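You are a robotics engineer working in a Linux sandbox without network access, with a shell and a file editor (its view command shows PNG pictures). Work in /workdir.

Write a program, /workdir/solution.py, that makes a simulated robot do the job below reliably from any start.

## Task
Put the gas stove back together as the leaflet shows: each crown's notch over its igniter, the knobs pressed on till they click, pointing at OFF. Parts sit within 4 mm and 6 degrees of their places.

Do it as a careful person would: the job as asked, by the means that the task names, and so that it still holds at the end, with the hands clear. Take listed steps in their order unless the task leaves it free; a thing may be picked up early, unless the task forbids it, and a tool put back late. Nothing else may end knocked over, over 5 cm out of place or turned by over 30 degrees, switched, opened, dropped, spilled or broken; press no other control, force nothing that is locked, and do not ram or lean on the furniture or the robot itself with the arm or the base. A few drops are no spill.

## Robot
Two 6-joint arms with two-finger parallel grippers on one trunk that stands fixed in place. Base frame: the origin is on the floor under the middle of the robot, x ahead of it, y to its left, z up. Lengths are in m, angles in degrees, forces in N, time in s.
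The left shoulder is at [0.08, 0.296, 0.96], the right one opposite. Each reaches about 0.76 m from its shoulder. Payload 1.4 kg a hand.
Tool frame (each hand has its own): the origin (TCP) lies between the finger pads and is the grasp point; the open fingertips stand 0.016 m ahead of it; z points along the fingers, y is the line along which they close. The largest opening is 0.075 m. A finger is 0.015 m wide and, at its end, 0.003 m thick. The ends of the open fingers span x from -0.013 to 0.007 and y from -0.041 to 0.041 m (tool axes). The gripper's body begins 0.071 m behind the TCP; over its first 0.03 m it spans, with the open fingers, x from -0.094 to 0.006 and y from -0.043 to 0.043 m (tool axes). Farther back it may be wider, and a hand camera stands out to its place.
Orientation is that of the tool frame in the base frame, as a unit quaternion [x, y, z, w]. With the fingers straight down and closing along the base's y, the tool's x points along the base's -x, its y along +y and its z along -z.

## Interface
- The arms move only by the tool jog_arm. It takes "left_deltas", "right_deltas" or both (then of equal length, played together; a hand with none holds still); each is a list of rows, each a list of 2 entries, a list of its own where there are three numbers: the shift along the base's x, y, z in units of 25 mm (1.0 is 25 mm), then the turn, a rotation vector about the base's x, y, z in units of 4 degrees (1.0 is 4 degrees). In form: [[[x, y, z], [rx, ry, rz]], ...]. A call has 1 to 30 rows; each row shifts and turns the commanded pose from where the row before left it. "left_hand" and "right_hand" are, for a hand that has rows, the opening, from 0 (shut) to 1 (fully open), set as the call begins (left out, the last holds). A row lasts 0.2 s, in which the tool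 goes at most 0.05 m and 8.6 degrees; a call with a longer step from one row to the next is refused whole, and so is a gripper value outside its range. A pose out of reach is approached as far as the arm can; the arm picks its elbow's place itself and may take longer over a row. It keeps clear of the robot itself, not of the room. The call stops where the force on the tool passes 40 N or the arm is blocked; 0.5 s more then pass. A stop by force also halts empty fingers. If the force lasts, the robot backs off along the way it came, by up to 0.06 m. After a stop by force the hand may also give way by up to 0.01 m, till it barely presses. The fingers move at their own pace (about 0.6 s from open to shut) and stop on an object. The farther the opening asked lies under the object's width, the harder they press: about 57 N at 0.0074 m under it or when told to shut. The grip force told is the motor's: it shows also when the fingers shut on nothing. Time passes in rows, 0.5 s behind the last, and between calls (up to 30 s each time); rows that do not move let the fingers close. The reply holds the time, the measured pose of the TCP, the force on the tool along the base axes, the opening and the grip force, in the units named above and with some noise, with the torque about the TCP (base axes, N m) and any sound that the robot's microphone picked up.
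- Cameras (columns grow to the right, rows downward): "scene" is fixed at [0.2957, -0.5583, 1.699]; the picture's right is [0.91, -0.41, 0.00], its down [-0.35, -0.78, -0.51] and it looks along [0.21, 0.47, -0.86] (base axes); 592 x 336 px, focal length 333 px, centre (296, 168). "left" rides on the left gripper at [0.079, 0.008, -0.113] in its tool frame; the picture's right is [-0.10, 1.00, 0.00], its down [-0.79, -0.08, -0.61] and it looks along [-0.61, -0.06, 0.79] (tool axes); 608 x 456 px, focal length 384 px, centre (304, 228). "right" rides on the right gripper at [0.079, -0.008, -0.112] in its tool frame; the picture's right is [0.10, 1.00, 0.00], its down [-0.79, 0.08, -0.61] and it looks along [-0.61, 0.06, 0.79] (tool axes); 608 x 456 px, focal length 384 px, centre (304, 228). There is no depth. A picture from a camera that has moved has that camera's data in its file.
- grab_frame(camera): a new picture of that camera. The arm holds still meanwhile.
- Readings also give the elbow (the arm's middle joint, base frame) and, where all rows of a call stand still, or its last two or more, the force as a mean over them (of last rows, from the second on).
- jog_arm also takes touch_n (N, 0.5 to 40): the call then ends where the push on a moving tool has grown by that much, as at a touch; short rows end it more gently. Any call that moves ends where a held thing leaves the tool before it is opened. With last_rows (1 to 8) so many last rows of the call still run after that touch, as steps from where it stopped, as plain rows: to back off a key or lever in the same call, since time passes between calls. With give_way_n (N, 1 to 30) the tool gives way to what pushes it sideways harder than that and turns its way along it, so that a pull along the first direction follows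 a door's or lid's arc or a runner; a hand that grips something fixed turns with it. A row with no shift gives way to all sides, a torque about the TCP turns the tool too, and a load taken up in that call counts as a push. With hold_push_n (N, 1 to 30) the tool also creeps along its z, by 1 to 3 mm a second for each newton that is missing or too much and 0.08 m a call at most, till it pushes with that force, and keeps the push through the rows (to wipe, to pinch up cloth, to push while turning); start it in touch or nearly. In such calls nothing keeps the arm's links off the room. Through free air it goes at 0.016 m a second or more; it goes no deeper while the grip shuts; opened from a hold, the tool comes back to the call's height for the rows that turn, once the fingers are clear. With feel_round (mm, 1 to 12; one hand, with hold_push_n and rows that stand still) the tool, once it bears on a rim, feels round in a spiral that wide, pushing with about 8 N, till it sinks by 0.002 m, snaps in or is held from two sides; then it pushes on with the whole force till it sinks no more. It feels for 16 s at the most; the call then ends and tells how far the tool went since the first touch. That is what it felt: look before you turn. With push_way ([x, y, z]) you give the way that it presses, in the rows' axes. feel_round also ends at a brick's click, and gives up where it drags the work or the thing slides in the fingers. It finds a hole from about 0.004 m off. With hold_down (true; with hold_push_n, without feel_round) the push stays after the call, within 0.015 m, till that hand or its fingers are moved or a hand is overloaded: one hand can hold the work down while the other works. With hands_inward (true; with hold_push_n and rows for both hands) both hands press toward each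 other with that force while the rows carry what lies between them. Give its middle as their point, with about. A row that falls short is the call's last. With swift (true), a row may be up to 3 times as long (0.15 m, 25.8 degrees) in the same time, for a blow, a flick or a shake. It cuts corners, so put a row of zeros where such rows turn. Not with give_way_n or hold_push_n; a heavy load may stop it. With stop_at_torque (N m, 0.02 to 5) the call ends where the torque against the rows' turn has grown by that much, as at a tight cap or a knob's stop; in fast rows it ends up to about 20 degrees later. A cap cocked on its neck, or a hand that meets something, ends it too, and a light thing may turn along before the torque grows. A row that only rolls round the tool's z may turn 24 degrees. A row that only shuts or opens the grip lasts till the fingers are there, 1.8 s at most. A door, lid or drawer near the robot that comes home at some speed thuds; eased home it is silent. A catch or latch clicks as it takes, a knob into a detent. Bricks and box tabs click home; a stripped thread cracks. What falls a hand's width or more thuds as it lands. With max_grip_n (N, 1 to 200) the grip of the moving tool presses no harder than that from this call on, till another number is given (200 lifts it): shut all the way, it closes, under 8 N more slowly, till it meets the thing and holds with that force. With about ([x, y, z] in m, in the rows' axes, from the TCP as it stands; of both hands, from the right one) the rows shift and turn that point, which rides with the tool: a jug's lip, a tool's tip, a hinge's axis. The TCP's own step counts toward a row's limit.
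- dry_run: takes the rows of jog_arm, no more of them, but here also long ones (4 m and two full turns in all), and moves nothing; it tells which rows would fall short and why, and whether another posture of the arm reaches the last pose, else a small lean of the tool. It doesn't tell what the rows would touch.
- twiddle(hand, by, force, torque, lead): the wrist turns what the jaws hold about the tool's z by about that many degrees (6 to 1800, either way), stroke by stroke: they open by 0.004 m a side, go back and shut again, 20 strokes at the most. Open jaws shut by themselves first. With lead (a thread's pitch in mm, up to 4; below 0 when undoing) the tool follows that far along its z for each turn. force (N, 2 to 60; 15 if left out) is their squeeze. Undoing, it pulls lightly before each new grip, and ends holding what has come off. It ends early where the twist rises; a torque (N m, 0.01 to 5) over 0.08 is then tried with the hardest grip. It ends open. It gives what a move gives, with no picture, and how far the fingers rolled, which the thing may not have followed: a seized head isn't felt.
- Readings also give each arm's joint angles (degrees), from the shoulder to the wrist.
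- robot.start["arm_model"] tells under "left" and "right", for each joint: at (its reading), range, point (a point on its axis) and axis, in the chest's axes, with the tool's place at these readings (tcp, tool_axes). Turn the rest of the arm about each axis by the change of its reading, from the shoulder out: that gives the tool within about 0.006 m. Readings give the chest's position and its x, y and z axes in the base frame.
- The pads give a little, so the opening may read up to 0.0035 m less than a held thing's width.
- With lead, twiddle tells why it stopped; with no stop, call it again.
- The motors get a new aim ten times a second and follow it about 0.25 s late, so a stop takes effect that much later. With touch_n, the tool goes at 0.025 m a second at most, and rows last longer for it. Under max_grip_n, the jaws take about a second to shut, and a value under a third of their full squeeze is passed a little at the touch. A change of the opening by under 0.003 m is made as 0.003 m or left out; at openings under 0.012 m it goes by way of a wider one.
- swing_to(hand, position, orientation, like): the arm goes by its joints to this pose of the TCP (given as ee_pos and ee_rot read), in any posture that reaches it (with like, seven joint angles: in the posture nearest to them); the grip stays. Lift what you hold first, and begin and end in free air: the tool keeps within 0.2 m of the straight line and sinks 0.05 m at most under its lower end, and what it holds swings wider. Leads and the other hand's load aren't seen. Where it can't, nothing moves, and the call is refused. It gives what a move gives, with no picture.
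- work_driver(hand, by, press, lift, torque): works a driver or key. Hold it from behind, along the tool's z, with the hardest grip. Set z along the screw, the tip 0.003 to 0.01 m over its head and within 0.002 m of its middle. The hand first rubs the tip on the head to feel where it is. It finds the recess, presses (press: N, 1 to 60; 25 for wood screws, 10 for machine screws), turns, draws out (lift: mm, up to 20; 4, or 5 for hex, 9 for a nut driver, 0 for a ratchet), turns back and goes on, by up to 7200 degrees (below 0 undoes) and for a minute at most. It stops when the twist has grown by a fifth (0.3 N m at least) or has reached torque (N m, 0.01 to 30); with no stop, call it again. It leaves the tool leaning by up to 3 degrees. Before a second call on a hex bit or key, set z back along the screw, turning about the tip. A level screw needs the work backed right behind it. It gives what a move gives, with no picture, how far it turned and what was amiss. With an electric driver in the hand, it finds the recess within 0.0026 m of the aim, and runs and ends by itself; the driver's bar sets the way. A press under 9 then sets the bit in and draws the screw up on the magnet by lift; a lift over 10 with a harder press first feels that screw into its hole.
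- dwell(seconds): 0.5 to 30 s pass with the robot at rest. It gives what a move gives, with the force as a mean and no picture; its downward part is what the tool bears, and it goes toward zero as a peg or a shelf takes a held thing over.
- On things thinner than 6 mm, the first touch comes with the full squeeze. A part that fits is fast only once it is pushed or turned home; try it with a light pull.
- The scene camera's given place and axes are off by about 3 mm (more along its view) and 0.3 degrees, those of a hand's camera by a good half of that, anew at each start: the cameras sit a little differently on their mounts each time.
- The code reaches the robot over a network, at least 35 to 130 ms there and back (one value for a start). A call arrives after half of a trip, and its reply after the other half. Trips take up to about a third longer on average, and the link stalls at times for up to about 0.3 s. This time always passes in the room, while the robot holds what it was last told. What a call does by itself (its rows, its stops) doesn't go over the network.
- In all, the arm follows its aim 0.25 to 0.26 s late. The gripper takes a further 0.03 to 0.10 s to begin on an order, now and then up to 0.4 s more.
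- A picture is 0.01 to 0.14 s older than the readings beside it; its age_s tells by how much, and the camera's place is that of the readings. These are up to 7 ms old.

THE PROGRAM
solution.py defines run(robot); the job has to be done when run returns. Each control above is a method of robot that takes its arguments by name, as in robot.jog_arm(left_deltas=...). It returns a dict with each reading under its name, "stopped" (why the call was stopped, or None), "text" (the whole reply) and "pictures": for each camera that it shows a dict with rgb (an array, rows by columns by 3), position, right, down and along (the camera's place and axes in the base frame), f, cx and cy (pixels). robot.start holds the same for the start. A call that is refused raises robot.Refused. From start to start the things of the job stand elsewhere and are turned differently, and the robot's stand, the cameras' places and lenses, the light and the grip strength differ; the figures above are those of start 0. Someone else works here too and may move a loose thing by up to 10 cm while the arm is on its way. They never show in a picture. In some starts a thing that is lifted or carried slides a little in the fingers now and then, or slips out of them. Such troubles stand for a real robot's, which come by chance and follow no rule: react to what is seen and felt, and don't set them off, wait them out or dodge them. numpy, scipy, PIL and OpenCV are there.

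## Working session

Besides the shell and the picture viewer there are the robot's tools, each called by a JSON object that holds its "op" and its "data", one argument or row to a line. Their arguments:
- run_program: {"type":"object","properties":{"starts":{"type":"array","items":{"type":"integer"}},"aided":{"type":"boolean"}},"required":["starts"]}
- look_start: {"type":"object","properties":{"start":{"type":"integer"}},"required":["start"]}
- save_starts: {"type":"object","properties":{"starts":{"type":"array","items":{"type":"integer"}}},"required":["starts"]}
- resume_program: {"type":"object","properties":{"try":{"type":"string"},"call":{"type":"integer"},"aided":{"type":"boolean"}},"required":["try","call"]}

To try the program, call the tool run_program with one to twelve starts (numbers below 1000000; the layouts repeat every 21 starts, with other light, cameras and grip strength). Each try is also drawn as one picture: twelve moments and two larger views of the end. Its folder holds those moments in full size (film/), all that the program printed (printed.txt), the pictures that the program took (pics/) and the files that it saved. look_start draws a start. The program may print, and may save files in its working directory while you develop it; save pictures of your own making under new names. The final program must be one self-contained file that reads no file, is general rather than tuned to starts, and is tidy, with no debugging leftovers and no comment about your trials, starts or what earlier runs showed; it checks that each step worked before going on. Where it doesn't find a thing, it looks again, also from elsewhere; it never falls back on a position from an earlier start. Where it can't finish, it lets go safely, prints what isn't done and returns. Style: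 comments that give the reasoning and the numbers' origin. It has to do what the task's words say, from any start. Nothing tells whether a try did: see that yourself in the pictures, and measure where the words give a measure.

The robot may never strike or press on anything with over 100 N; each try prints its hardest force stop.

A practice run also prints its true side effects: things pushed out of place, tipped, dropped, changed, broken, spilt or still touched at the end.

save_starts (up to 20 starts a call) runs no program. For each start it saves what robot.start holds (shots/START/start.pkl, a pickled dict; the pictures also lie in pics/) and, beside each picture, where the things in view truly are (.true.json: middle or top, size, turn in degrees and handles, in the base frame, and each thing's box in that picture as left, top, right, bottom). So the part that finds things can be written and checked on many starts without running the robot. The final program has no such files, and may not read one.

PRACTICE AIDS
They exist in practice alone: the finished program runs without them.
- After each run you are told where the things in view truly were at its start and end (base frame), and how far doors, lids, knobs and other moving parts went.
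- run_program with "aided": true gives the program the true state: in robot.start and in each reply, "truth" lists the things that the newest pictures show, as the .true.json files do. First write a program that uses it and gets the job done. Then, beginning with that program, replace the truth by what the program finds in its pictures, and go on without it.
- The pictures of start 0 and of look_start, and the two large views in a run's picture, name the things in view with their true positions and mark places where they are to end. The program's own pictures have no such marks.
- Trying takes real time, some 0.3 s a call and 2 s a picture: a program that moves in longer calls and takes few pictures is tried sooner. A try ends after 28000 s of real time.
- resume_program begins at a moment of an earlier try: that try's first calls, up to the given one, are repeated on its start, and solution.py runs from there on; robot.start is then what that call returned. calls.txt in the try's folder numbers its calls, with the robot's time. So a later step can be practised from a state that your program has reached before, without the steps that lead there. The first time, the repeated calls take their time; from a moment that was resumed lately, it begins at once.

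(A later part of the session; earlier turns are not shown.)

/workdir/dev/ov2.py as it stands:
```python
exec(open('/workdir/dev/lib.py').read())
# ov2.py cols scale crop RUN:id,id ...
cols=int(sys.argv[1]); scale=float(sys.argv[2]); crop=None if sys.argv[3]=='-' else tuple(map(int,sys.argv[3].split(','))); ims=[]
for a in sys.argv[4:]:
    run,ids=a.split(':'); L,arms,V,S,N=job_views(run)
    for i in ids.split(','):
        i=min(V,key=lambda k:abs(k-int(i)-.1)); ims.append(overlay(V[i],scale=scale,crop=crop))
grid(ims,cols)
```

```bash
cd /workdir; cat src/f_plan.py; sed -n 1,200p src/g_job.py
```

```text
# ---------------------------------------------------------------- planning

LEANS = np.array([0, 10, 20, 25, 30, 35, 40, 45, 50, 55, 60])  # far places are reached only with leaning fingers
HOVER = 25 * MM  # over a grip; the fingertips then pass 10 mm over any part
WRISTWARD = -15 * MM  # along the tool's z, where the fingertips end and the rest of the hand begins
REGRIP = 6  # what setting a part down on the way counts for, against the terms of effort()
LAST_RESORT = 25  # the same for a grip that is askew, and turns the part into line as it shuts

# approach is the hand's pose on the part before the fingers shut, grip the one after it.
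Move = namedtuple("Move", "cost arm opening approach grip target final")


class Part:
    """A part and its pose; merit says how well it was seen, clarity how well its mark was."""

    def __init__(self, kind, T, merit=1.0, clarity=np.inf):
        self.kind, self.T, self.merit, self.clarity = kind, T, merit, clarity

    def apart(self, other):
        return norm(self.T[:2, 3] - other.T[:2, 3])


def hand_points(arm, gap):
    """Points all over the underside of a hand (tool axes): fingers, body, camera and its bar."""
    def along(outline):
        return np.vstack([np.linspace(a, b, 2 + int(norm(b - a) / (8 * MM)))[1:] for a, b in zip(outline, np.roll(outline, 1, 0))])

    finger = along(FINGER + [0, gap / 2, 0])
    body = along(np.array([(7, 45, -70), (7, -45, -70), (-94, -45, -70), (-94, 45, -70)]) * MM)[::2]
    camera = apply(arm.mount, [np.array([x, y, z]) * MM for x in (-18, -6, 6, 18) for y, z in ((-18, 3), (-18, -11), (-18, -25), (0, 3))])
    return np.vstack([finger, finger * [1, -1, 1], body, camera, np.linspace((0, 0, -0.11), arm.mount[:3, 3], 6)])


def part_points(kind):
    """Points on the underside of a part."""
    if kind is SUPPORT:
        return np.vstack([line((*a, 0), (*b, 0), 12, 0, -0.08) for a, b in rectangle(*[-kind.outer, kind.outer] * 2)])[:, :3]
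    return np.vstack([ring(*s[:4], 16, 0)[:, :3] for s in kind.bodies if len(s) == 5])


class Room:
    """How high things stand, cell by cell: the trunk, the stove, the leaflet behind it, the parts."""
    CELL, ORIGIN, SHAPE = 2 * MM, np.array([0, -0.9]), (900, 550)
    MARGINS = np.array([2, 4, 8, 14]) * MM
    TRUNK, LEAFLET = solids((-200, 130, -340, 340, 0, 1000)), solids((-230, 230, 130, 350, 0, 300))

    def __init__(self, stove, parts):
        # Fingertips go near the table on purpose, so it counts as 10 mm lower than it is.
        self.table = stove[Z, 3] - STOVE.height
        height = np.full(self.SHAPE, self.table - 10 * MM, np.float32)
        things = [(self.TRUNK, np.eye(4)), (STOVE.body + STOVE.cups + STOVE.igniters + STOVE.spindles + self.LEAFLET, stove)]
        hulls = [apply(T, corners(s)) for bodies, T in things + [(p.kind.bodies, p.T) for p in parts] for s in bodies]
        for hull in sorted(hulls, key=lambda hull: hull[:, Z].max()):
            cv2.fillConvexPoly(height, cv2.convexHull(self.cells(hull)), float(hull[:, Z].max()))
        widths = 2 * (self.MARGINS / self.CELL).round().astype(int) + 1
        self.layers = [cv2.dilate(height, cv2.getStructuringElement(cv2.MORPH_ELLIPSE, (w, w))) for w in widths]

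    def cells(self, points):
        return np.clip(((points[..., :2] - self.ORIGIN) / self.CELL).round(), 0, np.array(self.SHAPE[::-1]) - 1).astype(np.int32)

    def clearance(self, poses, points):
        """How far the points, riding with each pose, stay from everything; 14 mm at the most."""
        placed = points @ np.swapaxes(poses[..., :3, :3], -1, -2) + poses[..., None, :3, 3]
        cells = self.cells(placed)
        return np.max([np.minimum(margin, (placed[..., Z] - layer[cells[..., 1], cells[..., 0]]).min(-1))
                       for margin, layer in zip(self.MARGINS, self.layers)], 0)


def route(arm, room, there, points, pace):
    """The lowest way up, across and down to a pose that keeps the points clear of the room."""
    here, tried = arm.pose, []
    wanted = min(room.clearance(np.array([here, there]), points).min(), 12 * MM)
    # It ends going down by 12 mm or more, which takes up the joints' friction for the steps after it.
    for height in min(here[Z, 3], there[Z, 3]) + np.arange(12, 250, 15) * MM:
        up, over = arm.raised(here, height), arm.raised(there, height)
        legs = [(here, up, True), (up, over, False), (over, there, True)]
        rising, across, falling = (room.clearance(arm.true(arm.leg(*leg, 0.15)), points).min() for leg in legs)
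        tried.append((min(rising - wanted, falling - wanted, across - 12 * MM), legs))
        if tried[-1][0] > -0.1 * MM:
            break
    legs = max(tried, key=lambda entry: round(entry[0], 4))[1]
    return np.vstack([arm.leg(*leg, pace)[min(k, 1):] for k, leg in enumerate(legs)])


def vantage(arm, room, point, distance, aside=0, least_lean=-5):
    """The steepest free pose in reach that shows the point in the clear, 24 degrees off the fingers' line."""
    looking = hand_pose(point, arm.azimuth(point) + aside, np.arange(least_lean, 60, 5))
    for away in distance + np.array([0, 30, 60]) * MM:
        tried = looking @ shift(away * 0.407 - 0.079, 0, 0.1125 - away * 0.914)
        good = (arm.slack(tried) > 2) & (room.clearance(tried, hand_points(arm, OPEN)) > 10 * MM)
        if good.any():
            return tried[good.argmax()]
    return None


def opening_for(kind, askew=0):
    """9 mm of room on each side, also at the ends of the 40 mm of a bar that pass between the fingers."""
    return min(OPEN, kind.width + 18 * MM + 40 * MM * np.sin(np.radians(abs(askew))))


def grips_of(kind, askew=0):
    """The hand's poses on a part, for every 10 degrees of heading and every lean.

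    A leaning fingertip's lowest corner lies 6.5 mm beside the TCP and 16 mm ahead of it.
    """
    way, lean = np.meshgrid(np.arange(0, 360, 10), LEANS, indexing="ij")
    return (turn(Z, way) @ shift(-kind.tip[0], 0, kind.tip[1]) @ turn(Z, askew) @ turn(Y, 180 - lean)
            @ shift(-6.5 * MM * np.minimum(1, lean / 25), 0, -16 * MM))


def effort(arm, room, hands, points):
    """How awkward these poses are: near joint limits or other things, leaning, or rolled far.

    With the elbow nearly straight, every small move throws the hand about by some millimetres.
    Swung in by more than 40 degrees, an arm is far from where it was calibrated.
    """
    slack = np.minimum(arm.slack(hands), arm.slack(shift(z=HOVER + 10 * MM) @ hands))
    clear = room.clearance(hands, points)
    over_table = hands[..., Z, :3] @ points.T + hands[..., Z, 3:] - room.table
    free = (clear > 3 * MM) & (over_table > np.where(points[:, Z] < WRISTWARD, 10 * MM, 2 * MM)).all(-1)
    swivel, *_, roll = np.moveaxis(arm.joints(hands), -1, 0)
    cost = (18 / np.maximum(slack, 1) + 15 * MM / np.maximum(clear, MM) + LEANS / 25 + (roll / 90) ** 2
            + np.maximum(0, -arm.side * swivel - 40) / 4)
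    return np.where((slack > 1) & free, cost, np.inf)


def plan(arms, room, part, goal, spots):
    """The best next move of a part toward its goal.

    Where no one grip serves both ends, the part is set down at one of the spots, turned as
    suits the next grip, which may be the other arm's.
    """
    kind = part.kind
    ways = np.array(kind.ways) // 10
    spots = [spot for spot in spots if room.clearance(spot, np.vstack(
        [ring(0, 0, share * kind.radius, 0, 40, 0)[:, :3] for share in (0.3, 0.7, 1)])) > 7 * MM]
    skews = (0, 15, -15, 30, -30, 45, -45) if kind in (SUPPORT, KNOB) else (0,)

    def rate(arm, T, askew=0, ways=slice(None)):
        points = hand_points(arm, opening_for(kind, askew))
        if T[Z, 3] > goal[Z, 3] - STOVE.height / 2:
            # Round a seat there is room for the fingertips, though less than elsewhere is asked for.
            points = points[points[:, Z] < WRISTWARD]
        return effort(arm, room, T @ grips_of(kind, askew)[ways], points) + (LAST_RESORT + abs(askew) / 5) * bool(askew)

    here = np.array([[rate(arm, part.T, askew, ways) for arm in arms] for askew in skews])
    there = np.array([[rate(arm, T) for arm in arms] for T in [goal] + spots])
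    # Axes: place, the part's turn there, arm, way, lean.
    there = there[:, :, (np.arange(36)[:, None] + ways) % 36].transpose(0, 2, 1, 3, 4)
    there[0, ..., LEANS > 50] = np.inf  # the camera would see the stove edge on
    left_over = np.full(there.shape[:2] + (1, 1, 1), np.inf)
    left_over[0, ::kind.period // 10] = 0
    for _ in range(2):
        onward = (there + left_over).min((0, 1))
        left_over[1:] = REGRIP + (there[1:] + onward).min((2, 3, 4), keepdims=True)
    total = here.min(0) + there + left_over
    place, turns, arm, way, lean = np.unravel_index(total.argmin(), total.shape)
    askew = skews[here[:, arm, way, lean].argmin()]
    approach, grip = (grips_of(kind, degrees)[ways[way], lean] for degrees in (askew, 0))
    target = ([goal] + spots)[place] @ turn(Z, 10 * turns)
    return Move(total.min(), arms[arm], opening_for(kind, askew), approach, grip, target, place == 0)


# ---------------------------------------------------------------- the job

def upright(T, height):
    return level(*T[:2, 3], height, yaw_of(T))


class Job:
    # Views of the stove for calibration: a point on it (x toward the arm's own side, y), the
    # hand's heading beside the arm's, the least lean and the distance. They use every joint.
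    CALIBRATION = [((0.05, -0.03), 0, 20, 0.33), ((0.1, -0.04), 45, 10, 0.27), ((0.1, -0.04), -45, 10, 0.27),
                   ((0, -0.02), 0, 42, 0.24), ((0.135, -0.05), 0, 15, 0.2), ((0.17, -0.07), 90, 0, 0.25)]
    # Points on the table whose pictures cover all that one arm can reach round the stove.
    SURVEY = [(0.07, -0.2), (0.27, -0.2), (0.46, -0.13), (0.34, -0.03), (0.37, 0.1)]
    # Where the tries at a seat aim, outward from the shoulder and sideways. The seats have 1 to 2 mm
    # of play and the hand jitters by about 1 mm, so the same aim is worth a second try. It lies short,
    # as a part that lands on the brim slides outward under the push, and so falls in.
    NUDGES = np.array([(-1.2, 0), (-1.2, 0), (-2.4, 0), (-1.2, 1.2), (-1.2, -1.2), (0, 0), (-1.2, 0)]) * MM

    def __init__(self, robot):
        self.arms = [Arm(robot, "right"), Arm(robot, "left")]
        self.stove, self.loose, self.seated, self.spots = None, [], {}, []
        self.parked, self.missed = [], []

    @property
    def table(self):
        return self.stove[Z, 3] - STOVE.height

    def room(self, without=None):
        return Room(self.stove, [part for part in self.loose + list(self.seated.values()) if part is not without])

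    def seat(self, kind, column):
        """Where a part belongs; a cap follows its crown, which has some play in the burner."""
        seat = self.stove @ shift(STOVE.columns[column], *kind.seat)
        if kind in CAPS:
            seat[:2, 3] = self.seated[CROWNS[column], column].T[:2, 3]
        return seat

    # ------------------------------------------------------------ moving

    def steer(self, arm, T, opening=None):
        """Takes a hand, and the part it holds, to T by a free way; returns whether it got there."""
        points = hand_points(arm, max(arm.gap, opening or 0))
        if arm.load:
            points = np.vstack([points, apply(arm.held, part_points(arm.load.kind))])
        for _ in range(3):
            arm.play(route(arm, self.room(arm.load), T, points, 0.6 if arm.load else 1), opening)
            if arm.reply["stopped"]:
                arm.rise(30 * MM)
            elif norm(arm.pose[:3, 3] - T[:3, 3]) < 30 * MM:  # sag and friction leave up to 25 mm
                return True
        return False

    def park(self, arm):
        if arm not in self.parked:
            aside = hand_pose((0.26, 0.45 * arm.side, 0.98), 30 * arm.side, 0)
            if self.stove is None:
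                arm.go(aside, straight=False)
            else:
                self.steer(arm, aside)
            self.parked.append(arm)

    def travel(self, arm, T, opening=None):
        """Like steer, but the other arm gets out of the way first."""
        other = self.arms[arm is self.arms[0]]
        self.park(other)
        self.parked = [other]
        return self.steer(arm, T, opening)

    def hover(self, arm, T, opening=None):
        if not self.travel(arm, T, opening):
            raise Upset("is behind something that stops the arm")

    def look_at(self, point, distance, aside=0, least_lean=-5, arms=None):
        """A picture of the point by the arm that sees it best, or None if neither can get there."""
        room = self.room()
        poses = [(arm, vantage(arm, room, point, distance, -arm.side * aside, least_lean)) for arm in arms or self.arms]
        poses = [(arm, T) for arm, T in poses if T is not None]
        if not poses:
            return None
        arm, T = min(poses, key=lambda pair: norm(point - pair[0].base) + 0.1 * (pair[0] in self.parked))
        self.travel(arm, T, OPEN)
        return arm.look()

    # ------------------------------------------------------------ seeing

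    def find_stove(self):
        """Finds the stove from above, then calibrates both arms on it."""
        for tries, (y, heading, lean) in enumerate([(-0.16, 12, 25), (0.16, -12, 25), (-0.2, 35, 20), (0.2, -35, 20)]):
            arm, other = self.arms[tries % 2], self.arms[1 - tries % 2]
            self.park(other)
            self.parked = [other]
            arm.go(hand_pose((0.4, y, 0.99), heading, lean), straight=False)
            view = arm.look()
            arm.check_mount(view)
            # It faces the robot, give or take 15 degrees.
            fit = search_stove(view, (-104, -97, -90, -83, -76))
            if fit:
                break
        else:
            raise GiveUp("the stove was not found")
        sightings = [Sighting(view, fit)]
        self.stove = calibrate(self.arms, sightings, view.camera @ fit.T)
        for arm in (arm, other):
            for (x, y), aside, lean, distance in self.CALIBRATION:
                view = self.look_at(apply(self.stove, (-arm.side * x, y, 0)), distance, aside, lean, [arm])
                if view:
                    arm.check_mount(view)
                    fit = self.fit_stove_widely(view)
                    if fit.share > 0.6:
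                        sightings.append(Sighting(view, fit))
                        self.stove = calibrate(self.arms, sightings, self.stove)
            if sum(s.arm is arm for s in sightings) < 2:
                raise GiveUp(f"the {arm.name} hand's camera does not show the stove")
            self.survey([arm])

    def fit_stove_widely(self, view):
        """The stove's fit where the hand may be up to 9 degrees off what it reads."""
        T = inv(view.camera) @ self.stove
        fits = [Fit(view, STOVE, T, spread(4, 1), (10, 5, 3, 2)),
                Fit(view, STOVE, Slider(view, 60).best(STOVE, T, (-6, -3, 0, 3, 6))[1], spread(20, 5), (10, 5, 3, 2))]
        return max(fits, key=lambda fit: fit.share)

    def stove_in(self, view, load):
        """The stove's pose, corrected for what the calibration leaves here if the picture shows enough of it."""
        back, hand = inv(view.camera), view.arm.true(view.reading)
        view.cover_parts([*self.seated.values(), load])
        fits = [Fit(view, STOVE, back @ self.stove, spread(2, 0.5), reaches, axes=inv(hand) @ self.stove)
                for reaches in ((8, 4, 2.5, 2), (18, 12, 8, 4, 2.5, 2))]
        view.unmask()
        fit = max(fits, key=lambda fit: fit.share)
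        return view.camera @ fit.T if fit.share > 0.45 and fit.share * fit.seen > 10 else self.stove

    def follow_stove(self):
        """Looks whether the stove has been moved; if so, what sits on it has gone along."""
        view = self.look_at(self.stove[:3, 3], 0.33)
        if view is None:
            return
        view.cover_parts(self.seated.values())
        if Fit(view, STOVE, inv(view.camera) @ self.stove, spread(3, 1)).share < 0.45:
            view.unmask()
            fit = search_stove(view, yaw_of(self.stove) + np.arange(-21, 22, 7))
            if fit:
                old, self.stove = self.stove, upright(view.camera @ fit.T, self.stove[Z, 3])
                for part in self.seated.values():
                    part.T = self.stove @ inv(old) @ part.T

    def survey(self, arms, aside=0, wider=1.0):
        for arm in arms:
            for x, y in self.SURVEY:
                point = apply(self.stove, (-arm.side * x * wider, y * wider, -STOVE.height))
                view = self.look_at(point, 0.35, aside, arms=[arm])
                if view:
                    self.notice(view)

    def notice(self, view):
        """Searches a picture for parts on the table, brings the list of loose parts up to date and returns those seen."""
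        back, found = inv(view.camera), []
        view.cover_solids(STOVE.body + Room.LEAFLET, back @ self.stove)
        overhead = Overhead(view, self.table)
        for kind in KINDS:
            for T in overhead.candidates(kind) + [upright(part.T, self.table) for part in self.loose if part.kind is kind]:
                fit = fit_standing(view, kind, T)
                # A part fits with 0.8 or more; wood grain, shadows and other sizes stay under 0.65.
                if fit.share > 0.69 and fit.in_view > 0.7:
                    merit = fit.share * fit.in_view - 0.5 * norm(fit.T[:3, 3])
                    found.append(Part(kind, upright(view.camera @ fit.T, self.table), merit, fit.clarity))
        for old in self.loose:
            T = back @ old.T
            plain = T[Z, 3] > 0.1 and norm(T[:3, 3]) < 0.4 and view.clear(view.project(apply(T, part_points(old.kind)))).all()
            if plain and not any(old.apart(new) < 15 * MM for new in found):
                old.merit = 0  # moved, or just in glare: it stays an obstacle until it shows up elsewhere
        view.unmask()
        kept = []
        for part in sorted(found + self.loose, key=lambda part: -part.merit - 0.1 * (part in found)):
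            same = [other for other in kept if other.apart(part) < 0.6 * (other.kind.radius + part.kind.radius)]
            if not same:
                kept.append(part)
            elif same[0].kind is part.kind and same[0].clarity < min(part.clarity, 0.4):
                same[0].T, same[0].clarity = level(*same[0].T[:3, 3], yaw_of(part.T)), part.clarity
        self.loose = [part for k, part in enumerate(kept)
                      if part.merit or sum(other.kind is part.kind for other in kept[:k]) < self.wanting(part.kind)]
        return [part for part in self.loose if any(new.kind is part.kind and new.apart(part) < 15 * MM for new in found)]

    def wanting(self, kind):
        return (3 if kind in (SUPPORT, KNOB) else 1) - sum(part.kind is kind for part in self.seated.values())

    def inspect(self, part):
        """Looks at a part on the table from nearby, from other sides if need be; returns it as it stands now, or None."""
        best = None
        for aside, distance in ((0, 0.22), (50, 0.22), (-50, 0.22), (0, 0.33)):
            view = self.look_at(part.T[:3, 3], distance, aside)
            seen = [new for new in self.notice(view) if new.kind is part.kind] if view else []
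            if seen:
                part = best = min(seen, key=part.apart)
                if part.kind.mark is None or part.clarity > 0.4:
                    break
        return best

    def find_fallen(self, part):
        """Looks for a part under where it was last, be it aslant or on the stove; returns it or None.
```

```bash
cd /workdir; sed -n 200,460p src/g_job.py; cat dev/tail.py dev/build.py dev/trace.py
```

```text
        """Looks for a part under where it was last, be it aslant or on the stove; returns it or None.

        Seen face on, a tilt and its mirror image look alike, so two views have to agree.
        """
        kind, sightings = part.kind, []
        places = [level(*part.T[:2, 3], z, yaw_of(part.T)) for z in (self.table, self.stove[Z, 3])]
        point = np.mean(places, 0)[:3, 3]
        part.merit = 0
        for aside, farther in ((0, 0), (40, 0), (-40, 0), (20, 0.08), (-20, 0.08)):
            view = self.look_at(point, 0.19 + kind.radius + farther, aside)
            if view is None:
                continue
            # Others of its kind would be taken for it, and a black cap swallows a support's outline.
            view.cover_parts(other for other in self.loose + list(self.seated.values())
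                             if other is not part and other.merit and (other.kind is kind or kind is SUPPORT))
            fit = fit_fallen(view, kind, places + Overhead(view, self.table).candidates(kind))
            T = view.camera @ fit.T
            if fit.share < 0.55 or not -8 * MM < T[Z, 3] - self.table < 110 * MM:
                continue
            sightings.append(Part(kind, T, fit.share, fit.clarity))
            agreeing = [s for s in sightings if norm(s.T[:3, 3] - T[:3, 3]) < 8 * MM and tilt_of(inv(T) @ s.T) < 10]
            if len(agreeing) > 1:
                best = max(agreeing, key=lambda s: s.merit + min(s.clarity, 0.4))
                part.T, part.merit, part.clarity = best.T, best.merit / 2, best.clarity
                if tilt_of(T) < 7 and T[Z, 3] < self.table + 10 * MM:
                    part.T = upright(part.T, self.table)
                self.loose = [other for other in self.loose if other is not part] + [part]
                return part
        return None

    def plan(self, part, goal):
        """Parts may be set down in front of the stove, or wherever one has stood."""
        row = [self.stove @ shift(x, -0.19) for x in np.arange(-0.35, 0.36, 0.05)]
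        spots = [level(*T[:2, 3], self.table, yaw_of(self.stove)) for T in row + self.spots + [part.T]]
        return plan(self.arms, self.room(part), part, goal, spots)

    def choose(self, kind, goal):
        """The loose part of this kind that is easiest to bring to the goal, freshly seen."""
        for aside, wider in ((0, 1), (40, 1.15), (-40, 0.9), (None, None)):
            known = [part for part in self.loose if part.kind is kind]
            for old in sorted(known, key=lambda part: (not part.merit, self.plan(part, goal).cost)):
                part = self.inspect(old) or self.find_fallen(old)
                if part:
                    return part
            if aside is not None:
                self.survey(sorted(self.arms, key=lambda arm: arm in self.parked), aside, wider)
        raise GiveUp(f"no {kind.name} was found")

    def refit(self, view, part, sigma, guesses=(), axes=np.eye(4), least=0):
        """Updates a part's pose from a close picture, if it is about there or at one of the guesses.

        Returns the fit's share, or 0 if it does not show so.
        """
        kind, slider, fits = part.kind, Slider(view, 30), []
        for k, T in enumerate(inv(view.camera) @ T for T in (part.T, *guesses)):
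            # Its shadow below and the glare on its top run alongside its outline, so try other heights too.
            starts = [slider.best(kind, T)[1], *T @ shift(z=sigma[Z] * (np.zeros(1) if k else np.arange(-2, 3)))]
            fits += [Fit(view, kind, T, sigma, (6, 4, 2.5, 2), start, axes) for start in starts]
        fit = max(fits, key=lambda fit: fit.share)
        # Against the light, glare and shadow can swallow over half of a cap's outline.
        if fit.share <= max(least, 0.36 if kind in CAPS else 0.42):
            return 0
        # Seen from under 25 degrees, a gleam on a knob's ridge looks like its pointer.
        if kind in CROWNS or kind is KNOB and unit(inv(fit.T)[:3, 3])[Z] > 0.42:
            degrees, clarity = find_mark(view, kind, fit.T)
            if clarity > 0.3 and abs(wrap(degrees)) > 20:
                return 0
        part.T = view.camera @ fit.T
        return fit.share

    def check(self, part, column):
        """Looks at a part that was let go on the stove; returns whether it sits as it should."""
        kind, seat, misses = part.kind, self.seat(part.kind, column), []
        for aside in (0, 35, -35):
            view = self.look_at(seat[:3, 3], max(0.17, 0.13 + 1.5 * kind.radius), aside)
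            if view is None:
                continue
            stove = self.stove_in(view, part)
            if kind is SUPPORT:
                view.cover_parts(self.seated.values(), 3)
                view.cover_solids(STOVE.brims(column, (inv(stove) @ view.camera)[:3, 3]), inv(view.camera) @ stove, 3)
            seen = Part(kind, stove @ inv(self.stove) @ part.T)
            lowered = stove @ inv(self.stove) @ level(*part.T[:2, 3], seat[Z, 3], yaw_of(part.T))
            if not self.refit(view, seen, spread(2, (2, 2, 4)), [lowered]):
                continue
            part.T = self.stove @ inv(stove) @ seen.T
            off = inv(seat) @ part.T
            # One camera tells distance worst, so a miss along its line of sight counts less.
            sight = unit((inv(seat) @ view.camera)[:3, 3])
            turned = 0 if kind in CAPS else wrap(yaw_of(off), kind.period)
            misses.append(np.r_[off[:3, 3] - 0.4 * (off[:3, 3] @ sight) * sight, np.degrees(off[:2, Z]), turned])
            miss = np.mean(misses, 0)
            # The task allows 4 mm and 6 degrees; the rest is kept for the error of this measure.
            # A support with one side on the well's brim is tilted by 2.5 degrees. For a knob,
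            # the click has told that it is home, and only its turn is in question.
            mm, tilt = {SUPPORT: (3, 1.8), KNOB: (7, 6)}.get(kind, (3, 3.5))
            if norm(miss[:3]) < mm * MM and norm(miss[3:5]) < tilt and abs(miss[5]) < 4:
                return True
        return False

    # ------------------------------------------------------------ handling

    def pick(self, part, move):
        """Grips a part and lifts it clear."""
        arm, kind = move.arm, part.kind
        self.hover(arm, shift(z=HOVER) @ part.T @ move.approach, move.opening)
        # If it was missed here before and then found here again, it is only hard to see from this side.
        if not (self.refit(arm.look(), part, spread((3.5, 3.5, 3), (0.5, 0.5, 3)))
                or any(part.apart(missed) < 8 * MM for missed in self.missed)):
            self.missed.append(Part(kind, part.T))
            raise Upset("is not where it was")
        arm.lower(shift(z=2 * MM) @ part.T @ move.approach)
        self.refit(arm.look(), part, spread(1, (0.5, 0.5, 1.5)))
        if not -max(4 * MM, kind.tip[1] / 3) < arm.lower(part.T @ move.approach) < 2 * MM:
            raise Upset("could not be reached")
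        part.T = part.T @ move.approach @ inv(move.grip)
        arm.source, arm.held = arm.pose, inv(arm.pose) @ part.T
        arm.held[Y, 3] = 0  # the fingers centre it
        arm.set_fingers(0)
        part.merit /= 4  # any new sighting will be worth more
        if not -PADS_GIVE < arm.gap - kind.width < 2.5 * MM:
            raise Upset("was not gripped")
        arm.load = part
        self.spots.append(part.T)
        # Taking up its weight first keeps the hand from dragging it as it rises.
        if arm.exert((0, 0, kind.weight)):
            arm.rise(HOVER + 5 * MM)
        self.sight_load(arm)

    def let_go(self, arm, kind):
        load, arm.load = arm.load, None
        if load:
            arm.exert((0, 0, -kind.weight))
        arm.set_fingers(max(arm.gap, opening_for(kind)))
        arm.rise(HOVER + 12 * MM)

    def sight_load(self, arm):
        """Takes a picture and finds the part in the hand, where it may have slid or swung."""
        part, view = arm.load, arm.look()
        share = self.refit(view, part, spread((1, 0.7, 1), (1.5, 3, 1.5)), axes=arm.held)
        if share < 0.6:
            swung = [arm.pose @ turn(Y, degrees) @ arm.held for degrees in (-30, -20, -10, 10, 20, 30)]
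            self.refit(view, part, spread((4, 0.7, 4), (1.5, 6, 1.5)), swung, arm.held, max(share, 0.3) + 0.08)
        arm.held = inv(arm.pose) @ part.T
        return view

    def set_down(self, arm, spot):
        """Sets the load on the table, to be taken anew."""
        part = arm.load
        self.hover(arm, shift(z=HOVER) @ spot @ inv(arm.held))
        self.sight_load(arm)
        # The table's height is known to a few millimetres, so go on till it bears the part.
        arm.lower(shift(z=-12 * MM) @ spot @ inv(arm.held))
        self.let_go(arm, part.kind)
        part.T = upright(part.T, self.table)

    def put_back(self, arm, kind):
        """Frees the hand; a part that it still holds goes back to where it was taken."""
        try:
            if arm.load:
                self.travel(arm, shift(z=HOVER) @ arm.source)
                arm.lower(shift(z=-12 * MM) @ arm.source)
        except Upset as reason:
            print(f"The {kind.name} {reason}.")
        self.let_go(arm, kind)

    def aim(self, arm, seat):
        """The seat's pose by a new picture of the load and the stove."""
        return self.stove_in(self.sight_load(arm), arm.load) @ inv(self.stove) @ seat

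    def insert(self, arm, seat):
        """Brings the load over its seat, aims by the picture, lowers it in and lets go.

        Returns False if a knob has not clicked.
        """
        part, kind, clicks = arm.load, arm.load.kind, arm.clicks
        outward = turn(Z, arm.azimuth(seat[:3, 3]))
        # Parts go down till the seat bears them, but a cap stops just short: it would drag its crown round.
        bottom = shift(z=1.5 * MM if kind in CAPS else -5 * MM)
        for nudge in self.NUDGES:
            if arm.slack(seat @ inv(arm.held)) < 0:
                raise Upset("has slid too far in the hand")
            nudge = shift(*apply(outward, (*nudge, 0)))
            self.hover(arm, shift(z=kind.entry + 18 * MM) @ seat @ inv(arm.held))
            for height in (9 * MM, 4 * MM):
                goal = self.aim(arm, seat)
                if arm.lower(shift(z=kind.entry + height) @ nudge @ goal @ inv(arm.held)) > 8 * MM:
                    raise Upset("meets something over its seat")
            arm.lower(bottom @ nudge @ goal @ inv(arm.held), force=5 if kind is KNOB else 2)
            goal = self.aim(arm, seat)
            if part.T[Z, 3] - goal[Z, 3] < 0.7 * kind.entry:
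                break
        else:
            raise Upset("does not go in")
        if kind is KNOB:
            # A push fit takes 5 to 25 N.
            for newtons in (14, 20, 25, 30):
                if arm.clicks == clicks:
                    arm.press(newtons)
            if arm.force[Z] > 4:
                arm.relax()
        self.let_go(arm, kind)
        part.T = seat @ inv(goal) @ part.T
        return kind is not KNOB or arm.clicks > clicks

    def mount(self, kind, column):
        """Brings a part of this kind to its seat, and starts over with it where that goes wrong."""
        part = None
        for _ in range(7):
            seat = self.seat(kind, column)
            part = part or self.choose(kind, seat)
            move = self.plan(part, seat)
            if not np.isfinite(move.cost):
                raise GiveUp(f"the {kind.name} is out of reach")
            try:
                self.pick(part, move)
                if not move.final:
                    self.set_down(move.arm, move.target)
                    part = self.inspect(part) or self.find_fallen(part)
                    continue
                if self.insert(move.arm, move.target) and self.check(part, column):
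                    break
                print(f"The {kind.name} does not sit right.")
            except Upset as reason:
                print(f"The {kind.name} {reason}.")
                self.put_back(move.arm, kind)
            self.follow_stove()
            part = self.find_fallen(part)
            # It may lie right after all, though a knob will not have clicked by itself.
            if part and kind is not KNOB and norm(part.T[:3, 3] - seat[:3, 3]) < 6 * MM and self.check(part, column):
                break
        else:
            raise GiveUp(f"the {kind.name} could not be put in place")
        self.loose = [other for other in self.loose if other is not part]
        self.seated[kind, column] = part

    def withdraw(self):
        """Frees both hands and draws them back, some 0.3 m clear of the stove."""
        for arm in self.arms:
            if arm.load:
                self.put_back(arm, arm.load.kind)
        if self.stove is not None:
            for arm in sorted(self.arms, key=lambda arm: arm in self.parked):
                self.steer(arm, hand_pose((0.31, 0.25 * arm.side, 1.06), -38 * arm.side, 20))


def run(robot):
    job = Job(robot)
    # The leaflet's order. The middle comes last, as either arm can serve it.
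    steps = [(kinds[column], column) for kinds in (CROWNS, CAPS, [SUPPORT] * 3, [KNOB] * 3) for column in (0, 2, 1)]
    try:
        job.find_stove()
        for step in steps:
            job.mount(*step)
        print("The stove is put together.")
    except (GiveUp, robot.Refused) as reason:
        missing = [f"{kind.name} ({('left', 'middle', 'right')[column]})" for kind, column in steps[len(job.seated):]]
        print(f"Stopped: {reason}. Not put on: {', '.join(missing)}.")
    job.withdraw()


# ---- dev harness
import pickle as _pk, traceback as _tb
class _Log:
    def __init__(s,r): s._r=r; s.start=r.start; s.Refused=r.Refused; s.log=[('start',{},s._thin(r.start))]; s.notes=[]; s.truth=r.start.get('truth')
    def _thin(s,r):
        r=dict(r)
        if r.get('pictures'): r['pictures']={c:{k:v for k,v in p.items() if k!='rgb'} for c,p in r['pictures'].items()}
        return r
    def __getattr__(s,n):
        def f(**k):
            r=getattr(s._r,n)(**k); s.log.append((n,k,s._thin(r))); s.truth=r.get('truth',s.truth); return r
        return f
_run=run
def run(robot):
    global LOG
    LOG=_Log(robot)
    try: _run(LOG)
    except Exception: print(_tb.format_exc())
    finally:
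        _pk.dump(LOG.log,open('log.pkl','wb')); _pk.dump(LOG.notes,open('notes.pkl','wb'))
import sys,glob
src=''.join(open(f).read() for f in sorted(glob.glob('/workdir/src/[a-y]_*.py')))
mode=sys.argv[1] if len(sys.argv)>1 else 'dev'
if mode=='final': out=src.rstrip()+'\n'
else: out=src+''.join(open(f).read() for f in sys.argv[2:])+open('/workdir/dev/tail.py').read()
compile(out,'s','exec'); open('/workdir/solution.py','w').write(out); print(len(out.splitlines()),'lines')

# ---- dev trace
_TXT=[]
def say(*a):
    _TXT.append('[%d] '%(len(LOG.log)-1)+' '.join(str(x) for x in a))
def _f(T): return '(%.1f %.1f %.1f | %.1f %.1f %.1f)'%(*(T[:3,3]*1000),*np.degrees(to_twist(T)[3:]))
def _wrap(cls,name,after=None,before=None):
    f=getattr(cls,name)
    def g(*a,**k):
        b=before(*a,**k) if before else None
        r=f(*a,**k)
        if after: after(r,b,*a,**k)
        return r
    setattr(cls,name,g)
def _state(job):
    LOG.notes.append(('cal',job.stove,{A.name:(A.errors.copy(),A.mount) for A in job.arms},len(LOG.log)-1))
_wrap(Job,'find_stove',lambda r,b,job:(_state(job),say('stove',_f(job.stove),[(p.kind.name[:9],round(p.merit,2)) for p in job.loose],len(job.loose))))
_wrap(Job,'mount',None,lambda job,kind,column:say('== mount',kind.name,column))
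def _pick_b(job,part,m): say('pick',m.arm.name,'lean %.0f'%np.degrees(np.arccos(-m.grip[2,2])),_f(part.T),'clarity %.2f cost %.0f'%(part.clarity,m.cost),'askew %.0f'%yaw_of(m.approach@inv(m.grip)),'q',m.arm.joints(part.T@m.approach).round())
_wrap(Job,'pick',lambda r,b,job,part,m:say('picked',_f(m.grip@m.arm.held),'gap',m.arm.gap),_pick_b)
_LASTFIT=[]
_wrap(Fit,'__init__',lambda r,b,f,view,model,T,*a,**k:(_LASTFIT.append(f),_LASTFIT.__delitem__(slice(0,-12))))
_wrap(Arm,'look',lambda v,b,arm:setattr(v,'i',len(LOG.log)-1))
def _refit(r,T0,job,view,part,*a,**k):
    sh=r or max(f.share for f in _LASTFIT[-2:]); say('  refit',bool(r),'%.2f'%sh,_f(inv(T0)@part.T)); LOG.notes.append(('fit',view.i,part.kind.name,inv(view.camera)@T0,inv(view.camera)@part.T,sh))
_wrap(Job,'refit',_refit,lambda job,view,part,*a,**k:part.T)
def _sin(r,b,job,view,load=None):
    f=max(_LASTFIT[-2:],key=lambda f:f.share); P=job.stove if load is None else level(*load.T[:3,3],yaw_of(job.stove))
    say('  stove %.2f %d'%(f.share,f.seen),None if r is None else _f(inv(P)@r@inv(job.stove)@P)); LOG.notes.append(('fit',view.i,'stove',inv(view.camera)@job.stove,f.T,f.share))
_wrap(Job,'stove_in',_sin)
def _low(r,b,arm,T,**k):
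    P=shift(*T[:3,3]); say('  lower %.1f'%(r*1000),'calls',len(LOG.log)-1-b,_f(inv(P)@arm.pose@inv(T)@P),'F',arm.force)
_wrap(Arm,'lower',_low,lambda *a,**k:len(LOG.log)-1)
def _play(r,b,arm,*a,**k):
    if not r and not arm.reply['stopped']: say('  !! reach')
    if 'heard' in arm.reply: say('  heard',arm.reply['heard'],'F',arm.force)
_wrap(Arm,'note',lambda r,b,arm,reply:reply.get('stopped') and say('  !! stop',reply['stopped'][:70]))
_wrap(Arm,'play',_play)
_wrap(Job,'check',lambda r,b,job,part,c:say('check',part.kind.name,r,_f(inv(job.seat(part.kind,c))@part.T),'aimed',_f(inv(job.seat(part.kind,c))@b)),lambda job,part,c:part.T)
_wrap(Job,'find_fallen',lambda r,b,job,part:say('fallen',part.kind.name,_f(b),'->',r and _f(r.T)),lambda job,part:part.T)
_wrap(Job,'put_back',None,lambda job,arm,kind:say('put back',bool(arm.load)))
_wrap(Arm,'relax',lambda r,b,arm:say('  relaxed F',arm.force))
_ff=fit_fallen
def fit_fallen(view,kind,places):
    r=_ff(view,kind,places); say('  fallen fit %.2f %.2f'%(r.share,r.in_view),_f(view.camera@r.T)); LOG.notes.append(('fit',view.i,kind.name,r.T,r.T,r.share)); return r
def _aim(r,b,job,arm,seat):
    H=turn(Z,yaw_of(arm.pose@turn(Y,180))); P=shift(*r[:3,3])@H; say('  aim: part off',_f(inv(P)@arm.load.T@inv(r)@P))
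_wrap(Job,'aim',_aim)
_wrap(Job,'insert',None,lambda job,arm,seat:say('insert q',arm.joints(seat@inv(arm.held)).round()))
_wrap(Job,'set_down',None,lambda job,arm,spot:say('set down',_f(spot)))
_wrap(Arm,'press',lambda r,b,arm,n:say('  press',n,'F',arm.force,_f(inv(shift(*b[:3,3]))@arm.pose@inv(b)@shift(*b[:3,3]))),lambda arm,n:arm.pose)
_wrap(Arm,'rise',lambda r,b,arm,n:say('  rise',_f(inv(shift(*b[:3,3]))@arm.pose@inv(b)@shift(*b[:3,3]))),lambda arm,n:arm.pose)
_run0=run
def run(robot):
    try: _run0(robot)
    finally: open('trace.txt','w').write('\n'.join(_TXT)+'\n')
```

```bash
cd /workdir; awk '/== mount pan support 1/,/== mount knob 0/' runs/019_start29/trace.txt | cut -c1-150 | grep -v "refit True" | head -150
```

```text
[501] == mount pan support 1
[504] pick left lean 40 (679.0 270.7 745.7 | 0.0 0.0 52.2) clarity 0.00 cost 22 askew 0 q [ 4. 62. 58. 28. 25. 34.]
[517]   lower -5.7 calls 11 (-1.5 -0.3 -5.7 | -0.2 0.3 -0.2) F [-1.2 -1.1  0.2]
[519]   lower -3.7 calls 1 (-0.2 0.1 -3.7 | -0.1 0.0 0.3) F [ 0.5 -0.1 -0.7]
[522]   rise (0.2 0.7 24.4 | -0.2 0.3 0.0)
[523] picked (-0.3 -1.3 2.2 | 0.0 -0.1 -0.1) gap 0.0056
[523] set down (498.9 236.1 745.7 | 0.0 0.0 68.7)
[535]   lower 7.8 calls 10 (2.0 -0.2 7.8 | 0.1 -0.4 -0.1) F [ 1.5 -0.4 -3.9]
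[538]   rise (-4.3 0.0 33.9 | 0.0 0.5 -0.1)
[540] pick right lean 50 (498.2 237.5 745.7 | 0.0 0.0 68.3) clarity 0.00 cost 10 askew 0 q [ 47.  69.  50.  12. -16. -14.]
[550]   lower 0.2 calls 6 (-0.5 -0.1 0.2 | -0.2 0.2 -0.0) F [1.3 1.3 0.4]
[554]   lower 0.3 calls 3 (0.2 -0.2 0.3 | 0.0 -0.1 -0.1) F [-2.5 -2.9 -0.5]
[557]   rise (-0.0 -2.3 17.8 | -0.7 0.6 -0.0)
[558] picked (0.7 0.1 -0.9 | -0.0 0.0 0.1) gap 0.0053
[558] insert q [25. 53. 70. 10. 20. 18.]
[561]   stove 0.34 44 (0.0 0.0 0.0 | 0.0 0.0 0.0)
[561]   aim: part off (-4.4 6.3 39.2 | -3.0 3.4 1.0)
[566]   lower -0.2 calls 5 (-0.2 0.3 -0.2 | 0.1 0.1 0.1) F [ 2.5  1.2 -2.6]
[567]   stove 0.79 38 (3.9 1.7 4.4 | 0.5 0.1 -0.6)
[567]   aim: part off (-2.7 3.6 9.6 | 0.1 0.5 0.7)
[570]   lower -0.1 calls 3 (0.1 0.3 -0.1 | 0.0 -0.3 -0.0) F [ 1.8  0.9 -3. ]
[580]   lower 6.6 calls 10 (0.4 -0.1 6.6 | 0.3 -0.4 0.1) F [-0.5 -0.2 -2.3]
[581]   stove 0.62 29 (3.6 0.7 -0.4 | 0.0 0.1 -0.8)
[581]   aim: part off (-0.3 -0.9 5.7 | -0.1 0.0 0.3)
[583]   stove 0.78 37 (1.8 1.1 4.0 | 0.5 0.1 -0.4)
[583]   aim: part off (-1.4 -0.8 11.2 | -0.4 1.1 0.0)
[583]   lower -2.0 calls 0 (0.6 0.0 -2.0 | -0.4 1.1 0.0) F [-0.2 -0.4 -3.9]
[584]   stove 0.78 37 (2.0 0.8 4.1 | 0.4 0.1 -0.4)
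[584]   aim: part off (-1.1 -0.6 11.1 | -0.4 1.0 0.0)
[587]   lower 0.7 calls 3 (-0.3 -0.3 0.7 | 0.2 -0.0 0.1) F [ 0.3  0.7 -2.2]
[597]   lower 5.6 calls 10 (0.3 -0.2 5.6 | -0.0 -0.8 -0.1) F [ 0.4  0.3 -3. ]
[598]   stove 0.37 51 (0.0 0.0 0.0 | 0.0 0.0 0.0)
[598]   aim: part off (0.4 -2.6 5.4 | -0.1 -0.8 -0.4)
[600]   stove 0.70 37 (1.8 0.6 3.1 | 0.4 0.0 -0.3)
[600]   aim: part off (0.8 3.3 28.5 | 0.3 -0.2 0.5)
[604]   lower 0.6 calls 4 (-0.0 0.4 0.6 | -0.1 -0.0 0.0) F [-0.8 -0.7 -1.8]
[605]   stove 0.70 44 (2.7 1.2 3.2 | 0.5 0.1 -0.5)
[605]   aim: part off (-2.6 0.7 14.2 | 0.1 0.1 0.3)
[609]   lower -0.3 calls 4 (-0.4 0.2 -0.3 | -0.0 -0.1 -0.1) F [-3.4 -1.3 -2.1]
[621]   lower 5.8 calls 12 (0.9 1.0 5.8 | 0.0 0.0 -0.2) F [-2.9 -1.8 -2.9]
[622]   stove 0.59 29 (1.7 -0.7 -0.5 | -0.1 0.3 -0.5)
[622]   aim: part off (0.1 -1.1 4.1 | -0.4 0.1 -0.3)
[624]   stove 0.61 49 (2.5 0.6 3.5 | 0.4 0.1 -0.3)
[624]   aim: part off (-3.6 0.7 17.4 | -0.0 1.0 -0.0)
[627]   lower 0.4 calls 3 (0.0 -0.6 0.4 | -0.1 0.2 0.2) F [-2.3 -1.  -2.3]
[628]   stove 0.71 48 (3.1 0.7 3.4 | 0.4 0.1 -0.4)
[628]   aim: part off (-1.6 0.4 14.4 | -0.2 0.1 0.2)
[632]   lower -1.4 calls 4 (-0.4 0.5 -1.4 | -0.1 0.0 0.1) F [-2.4 -1.6 -1.6]
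[644]   lower 6.5 calls 12 (0.6 0.0 6.5 | -0.0 -0.4 -0.1) F [ 1.1  0.5 -2.5]
[645]   stove 0.72 25 (2.4 -1.0 -0.1 | -0.1 0.4 -0.3)
[645]   aim: part off (0.6 -0.1 4.6 | -0.5 0.3 -0.2)
[647]   stove 0.67 49 (3.0 0.8 3.5 | 0.4 0.1 -0.3)
[647]   aim: part off (-2.9 1.2 15.8 | -0.2 1.0 0.2)
[652]   lower -1.7 calls 5 (-0.3 -0.4 -1.7 | -0.1 0.1 -0.0) F [-1.5 -0.7 -2.6]
[653]   stove 0.45 47 (0.0 0.0 0.0 | 0.0 0.0 0.0)
[653]   aim: part off (0.3 -5.0 15.8 | 0.1 -0.4 -0.2)
[658]   lower 0.1 calls 5 (0.0 -0.1 0.1 | -0.1 -0.1 -0.2) F [-2.2 -1.8 -2.3]
[668]   lower 9.8 calls 10 (1.0 0.1 9.8 | -0.0 -0.3 -0.3) F [-1.7 -2.2 -2.2]
[669]   stove 0.43 46 (0.0 0.0 0.0 | 0.0 0.0 0.0)
[669]   aim: part off (-0.0 -1.8 3.9 | -0.2 0.6 -0.3)
[671]   stove 0.76 41 (2.5 0.6 3.4 | 0.5 0.2 -0.2)
[671]   aim: part off (-2.8 1.4 13.6 | -0.3 1.1 0.3)
[674]   lower 0.4 calls 3 (0.5 0.0 0.4 | -0.0 0.1 0.1) F [ 4.5  3.2 -2.8]
[675]   stove 0.55 51 (2.4 2.9 3.7 | 0.7 0.2 -0.5)
[675]   aim: part off (-1.6 -0.4 14.6 | -0.0 0.1 0.3)
[680]   lower -0.6 calls 5 (-0.0 -0.0 -0.6 | -0.0 0.1 -0.2) F [-1.  -1.2 -1. ]
[689]   lower 10.0 calls 9 (1.5 -0.5 10.0 | -0.1 -0.4 -0.1) F [-1.1 -0.1 -2.6]
[690]   stove 0.64 33 (3.1 0.3 2.9 | -0.1 0.1 -0.7)
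[690]   aim: part off (5.0 0.5 5.4 | -0.1 -1.3 -0.1)
[692]   stove 0.81 32 (2.2 1.0 3.7 | 0.3 0.2 -0.4)
[692]   aim: part off (-6.0 0.8 8.3 | -0.7 1.4 0.6)
[695]   lower -3.3 calls 3 (-0.3 0.5 -3.3 | 0.4 0.2 -0.2) F [ 3.   1.6 -1.5]
[696]   stove 0.66 38 (4.2 1.3 3.4 | -0.0 0.1 -0.6)
[696]   aim: part off (-1.4 2.1 10.7 | 0.5 -0.1 0.1)
[703]   lower -0.9 calls 7 (0.2 -0.5 -0.9 | -0.1 0.0 -0.0) F [-1.  -1.2 -2.2]
[715]   lower 5.9 calls 12 (0.7 0.1 5.9 | 0.0 0.0 -0.2) F [-0.5  1.  -2.5]
[716]   stove 0.58 26 (3.2 -1.0 0.2 | -0.0 0.4 -0.3)
[716]   aim: part off (1.2 -1.3 3.9 | -0.3 0.6 -0.7)
[716] put back True
[723]   lower 23.8 calls 5 (1.9 2.3 23.8 | 0.7 -0.4 0.2) F [-1.2 -1.2 -1.9]
[726]   rise (-0.8 -1.4 30.6 | -0.5 0.6 -0.0)
[731]   fallen fit 0.87 1.00 (499.8 235.6 742.4 | 0.7 -0.2 68.3)
[733]   fallen fit 0.74 1.00 (500.1 236.0 742.3 | 0.1 -0.5 68.3)
[733] fallen pan support (505.4 240.3 762.8 | -3.6 4.3 68.0) -> (499.8 235.6 745.7 | 0.0 0.0 68.3)
[733] pick right lean 50 (499.8 235.6 745.7 | 0.0 0.0 68.3) clarity 0.00 cost 10 askew 0 q [ 46.  69.  51.  12. -17. -15.]
[744]   lower 0.6 calls 7 (0.4 0.4 0.6 | 0.3 -0.3 -0.0) F [-0.9 -1.8  0.2]
[749]   lower -2.7 calls 4 (-0.2 -0.4 -2.7 | 0.1 0.2 -0.1) F [ 2.2  2.4 -0.8]
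[752]   rise (0.4 -1.5 22.5 | -0.2 0.3 -0.1)
[753] picked (2.4 0.7 3.9 | -0.1 -0.2 0.3) gap 0.0056
[753] insert q [25. 53. 71. 10. 20. 18.]
[756]   stove 0.47 36 (3.7 0.9 3.6 | 0.3 -0.3 -0.2)
[756]   aim: part off (-5.5 10.1 34.6 | -2.8 1.7 1.2)
[761]   lower -1.6 calls 5 (-0.4 -0.5 -1.6 | 0.4 -0.0 0.2) F [ 3.1  1.6 -2.5]
[762]   stove 0.51 45 (2.8 3.1 3.1 | 0.1 0.1 -0.5)
[762]   aim: part off (-3.3 -1.5 12.5 | -0.0 -0.3 0.6)
[768]   lower 2.9 calls 6 (0.1 0.4 2.9 | 0.1 -0.1 0.3) F [-1.5 -1.7 -3.4]
[777]   lower 10.9 calls 9 (2.0 0.4 10.9 | -0.1 -0.5 -0.3) F [ 1.6  0.8 -2.6]
[778]   stove 0.85 33 (2.2 1.6 3.6 | 0.5 0.1 -0.4)
[778]   aim: part off (2.8 -1.1 6.0 | -0.4 -0.3 -0.6)
[780]   stove 0.85 34 (3.0 1.1 3.9 | 0.4 0.1 -0.4)
[780]   aim: part off (-4.6 0.7 11.4 | -0.3 1.4 0.3)
[783]   lower -2.2 calls 3 (0.1 0.4 -2.2 | -0.1 0.2 0.2) F [ 2.9  0.9 -2.9]
[784]   stove 0.74 39 (3.4 1.8 4.2 | 0.5 0.0 -0.6)
[784]   aim: part off (-1.8 1.0 11.5 | 0.2 0.3 0.5)
[792]   lower 3.6 calls 8 (0.3 0.0 3.6 | -0.1 0.3 0.0) F [-1.  -0.1 -4.1]
[803]   lower 5.2 calls 11 (-1.2 0.3 5.2 | 0.1 -0.1 -0.0) F [-0.2 -0.1 -3. ]
[804]   stove 0.59 32 (2.4 -0.8 -0.5 | -0.0 0.1 -0.3)
[804]   aim: part off (0.4 -1.3 4.5 | -0.1 -0.1 -0.5)
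[806]   stove 0.71 52 (2.8 0.4 4.0 | 0.3 0.1 -0.4)
[806]   aim: part off (1.2 2.4 20.4 | 0.1 0.5 0.2)
[808]   lower -3.7 calls 2 (-0.7 0.1 -3.7 | -0.1 0.7 0.3) F [ 0.6  0.2 -3. ]
[809]   stove 0.82 34 (2.8 1.6 4.1 | 0.5 0.0 -0.5)
[809]   aim: part off (-4.6 -0.5 9.3 | -0.1 0.9 0.3)
[813]   lower 0.4 calls 4 (-0.4 -0.4 0.4 | -0.1 0.1 0.1) F [-0.6 -1.3 -3.7]
[823]   lower 5.7 calls 10 (0.3 0.5 5.7 | 0.2 -0.4 -0.4) F [-1.6 -0.9 -3. ]
[824]   stove 0.56 32 (2.3 -0.7 -0.3 | -0.1 0.2 -0.3)
[824]   aim: part off (0.5 -1.4 5.1 | -0.2 -0.6 -0.6)
[826]   stove 0.67 48 (2.5 1.3 3.4 | 0.3 0.1 -0.4)
[826]   aim: part off (-0.9 2.7 24.8 | 0.4 -0.0 0.4)
[830]   lower -0.4 calls 4 (-0.1 -0.2 -0.4 | -0.3 0.1 -0.0) F [-2.  -1.3 -2. ]
[831]   stove 0.70 44 (1.8 1.1 3.2 | 0.5 0.1 -0.5)
[831]   aim: part off (-1.6 -0.3 13.4 | -0.2 0.3 0.1)
[838]   lower -2.4 calls 7 (0.0 0.3 -2.4 | 0.0 -0.1 -0.2) F [ 2.   0.6 -3.6]
[849]   lower 6.6 calls 11 (0.4 0.3 6.6 | -0.2 -0.1 0.1) F [-3.3 -1.2 -1.6]
[850]   stove 0.67 30 (1.8 -0.2 -0.7 | -0.0 0.3 -0.5)
[850]   aim: part off (-0.1 0.7 4.8 | -0.5 0.3 0.1)
[852]   stove 0.76 45 (2.7 1.4 3.4 | 0.5 0.1 -0.5)
[852]   aim: part off (-3.3 3.1 15.2 | 0.1 1.1 0.6)
[855]   lower -1.3 calls 3 (-0.5 -0.0 -1.3 | -0.3 0.2 0.0) F [-1.5 -0.1 -2.9]
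[856]   stove 0.81 36 (4.2 1.2 3.8 | 0.5 0.1 -0.6)
[856]   aim: part off (-2.8 -0.1 10.5 | -0.1 2.5 0.1)
[859]   lower -1.0 calls 3 (0.4 -0.3 -1.0 | 0.1 0.1 0.1) F [ 2.1  2.4 -3.3]
[867]   lower 10.8 calls 8 (-0.9 -0.4 10.8 | -0.5 -0.0 0.1) F [ 0.4 -0.7 -2.5]
[868]   stove 0.32 50 (0.0 0.0 0.0 | 0.0 0.0 0.0)
[868]   aim: part off (-0.2 -6.9 9.4 | -0.9 -0.3 -0.5)
[870]   stove 0.61 51 (2.0 0.5 3.7 | 0.1 0.2 -0.4)
[870]   aim: part off (0.4 0.6 19.3 | -0.2 -0.1 0.0)
[879]   lower 1.4 calls 9 (0.1 -0.1 1.4 | -0.1 0.3 -0.2) F [-1.1 -0.8 -3.5]
[880]   stove 0.66 50 (3.3 1.0 3.7 | 0.5 0.1 -0.5)
[880]   aim: part off (-1.0 1.3 14.9 | 0.2 0.8 0.1)
[887]   lower -1.2 calls 7 (-0.4 -0.2 -1.2 | 0.0 0.0 0.2) F [ 0.   0.5 -0.8]
[896]   lower 8.6 calls 9 (2.8 1.4 8.6 | -0.1 -0.9 -0.2) F [-0.7 -0.7 -2.2]
[897]   stove 0.28 47 (0.0 0.0 0.0 | 0.0 0.0 0.0)
[897]   aim: part off (5.2 -2.3 7.9 | 0.0 -1.5 -0.9)
[899]   stove 0.24 49 (0.0 0.0 0.0 | 0.0 0.0 0.0)
[899]   aim: part off (-6.3 -3.1 10.9 | -0.3 1.6 -0.1)
[905]   lower -1.5 calls 6 (-1.5 -1.0 -1.5 | -0.2 0.4 -0.0) F [-0.4 -0.7 -3.1]
[906]   stove 0.72 32 (2.5 0.6 3.7 | -0.0 0.1 -0.4)
[906]   aim: part off (-3.4 0.8 8.2 | -0.2 0.4 0.4)
[914]   lower -1.4 calls 8 (-0.7 -0.9 -1.4 | -0.2 0.2 0.0) F [-2.  0. -4.]
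```

```bash
cd /workdir; python3 dev/ov2.py 3 0.8 - 019_start29:581,622,645,669,716,925
```

```text
(no output)
```

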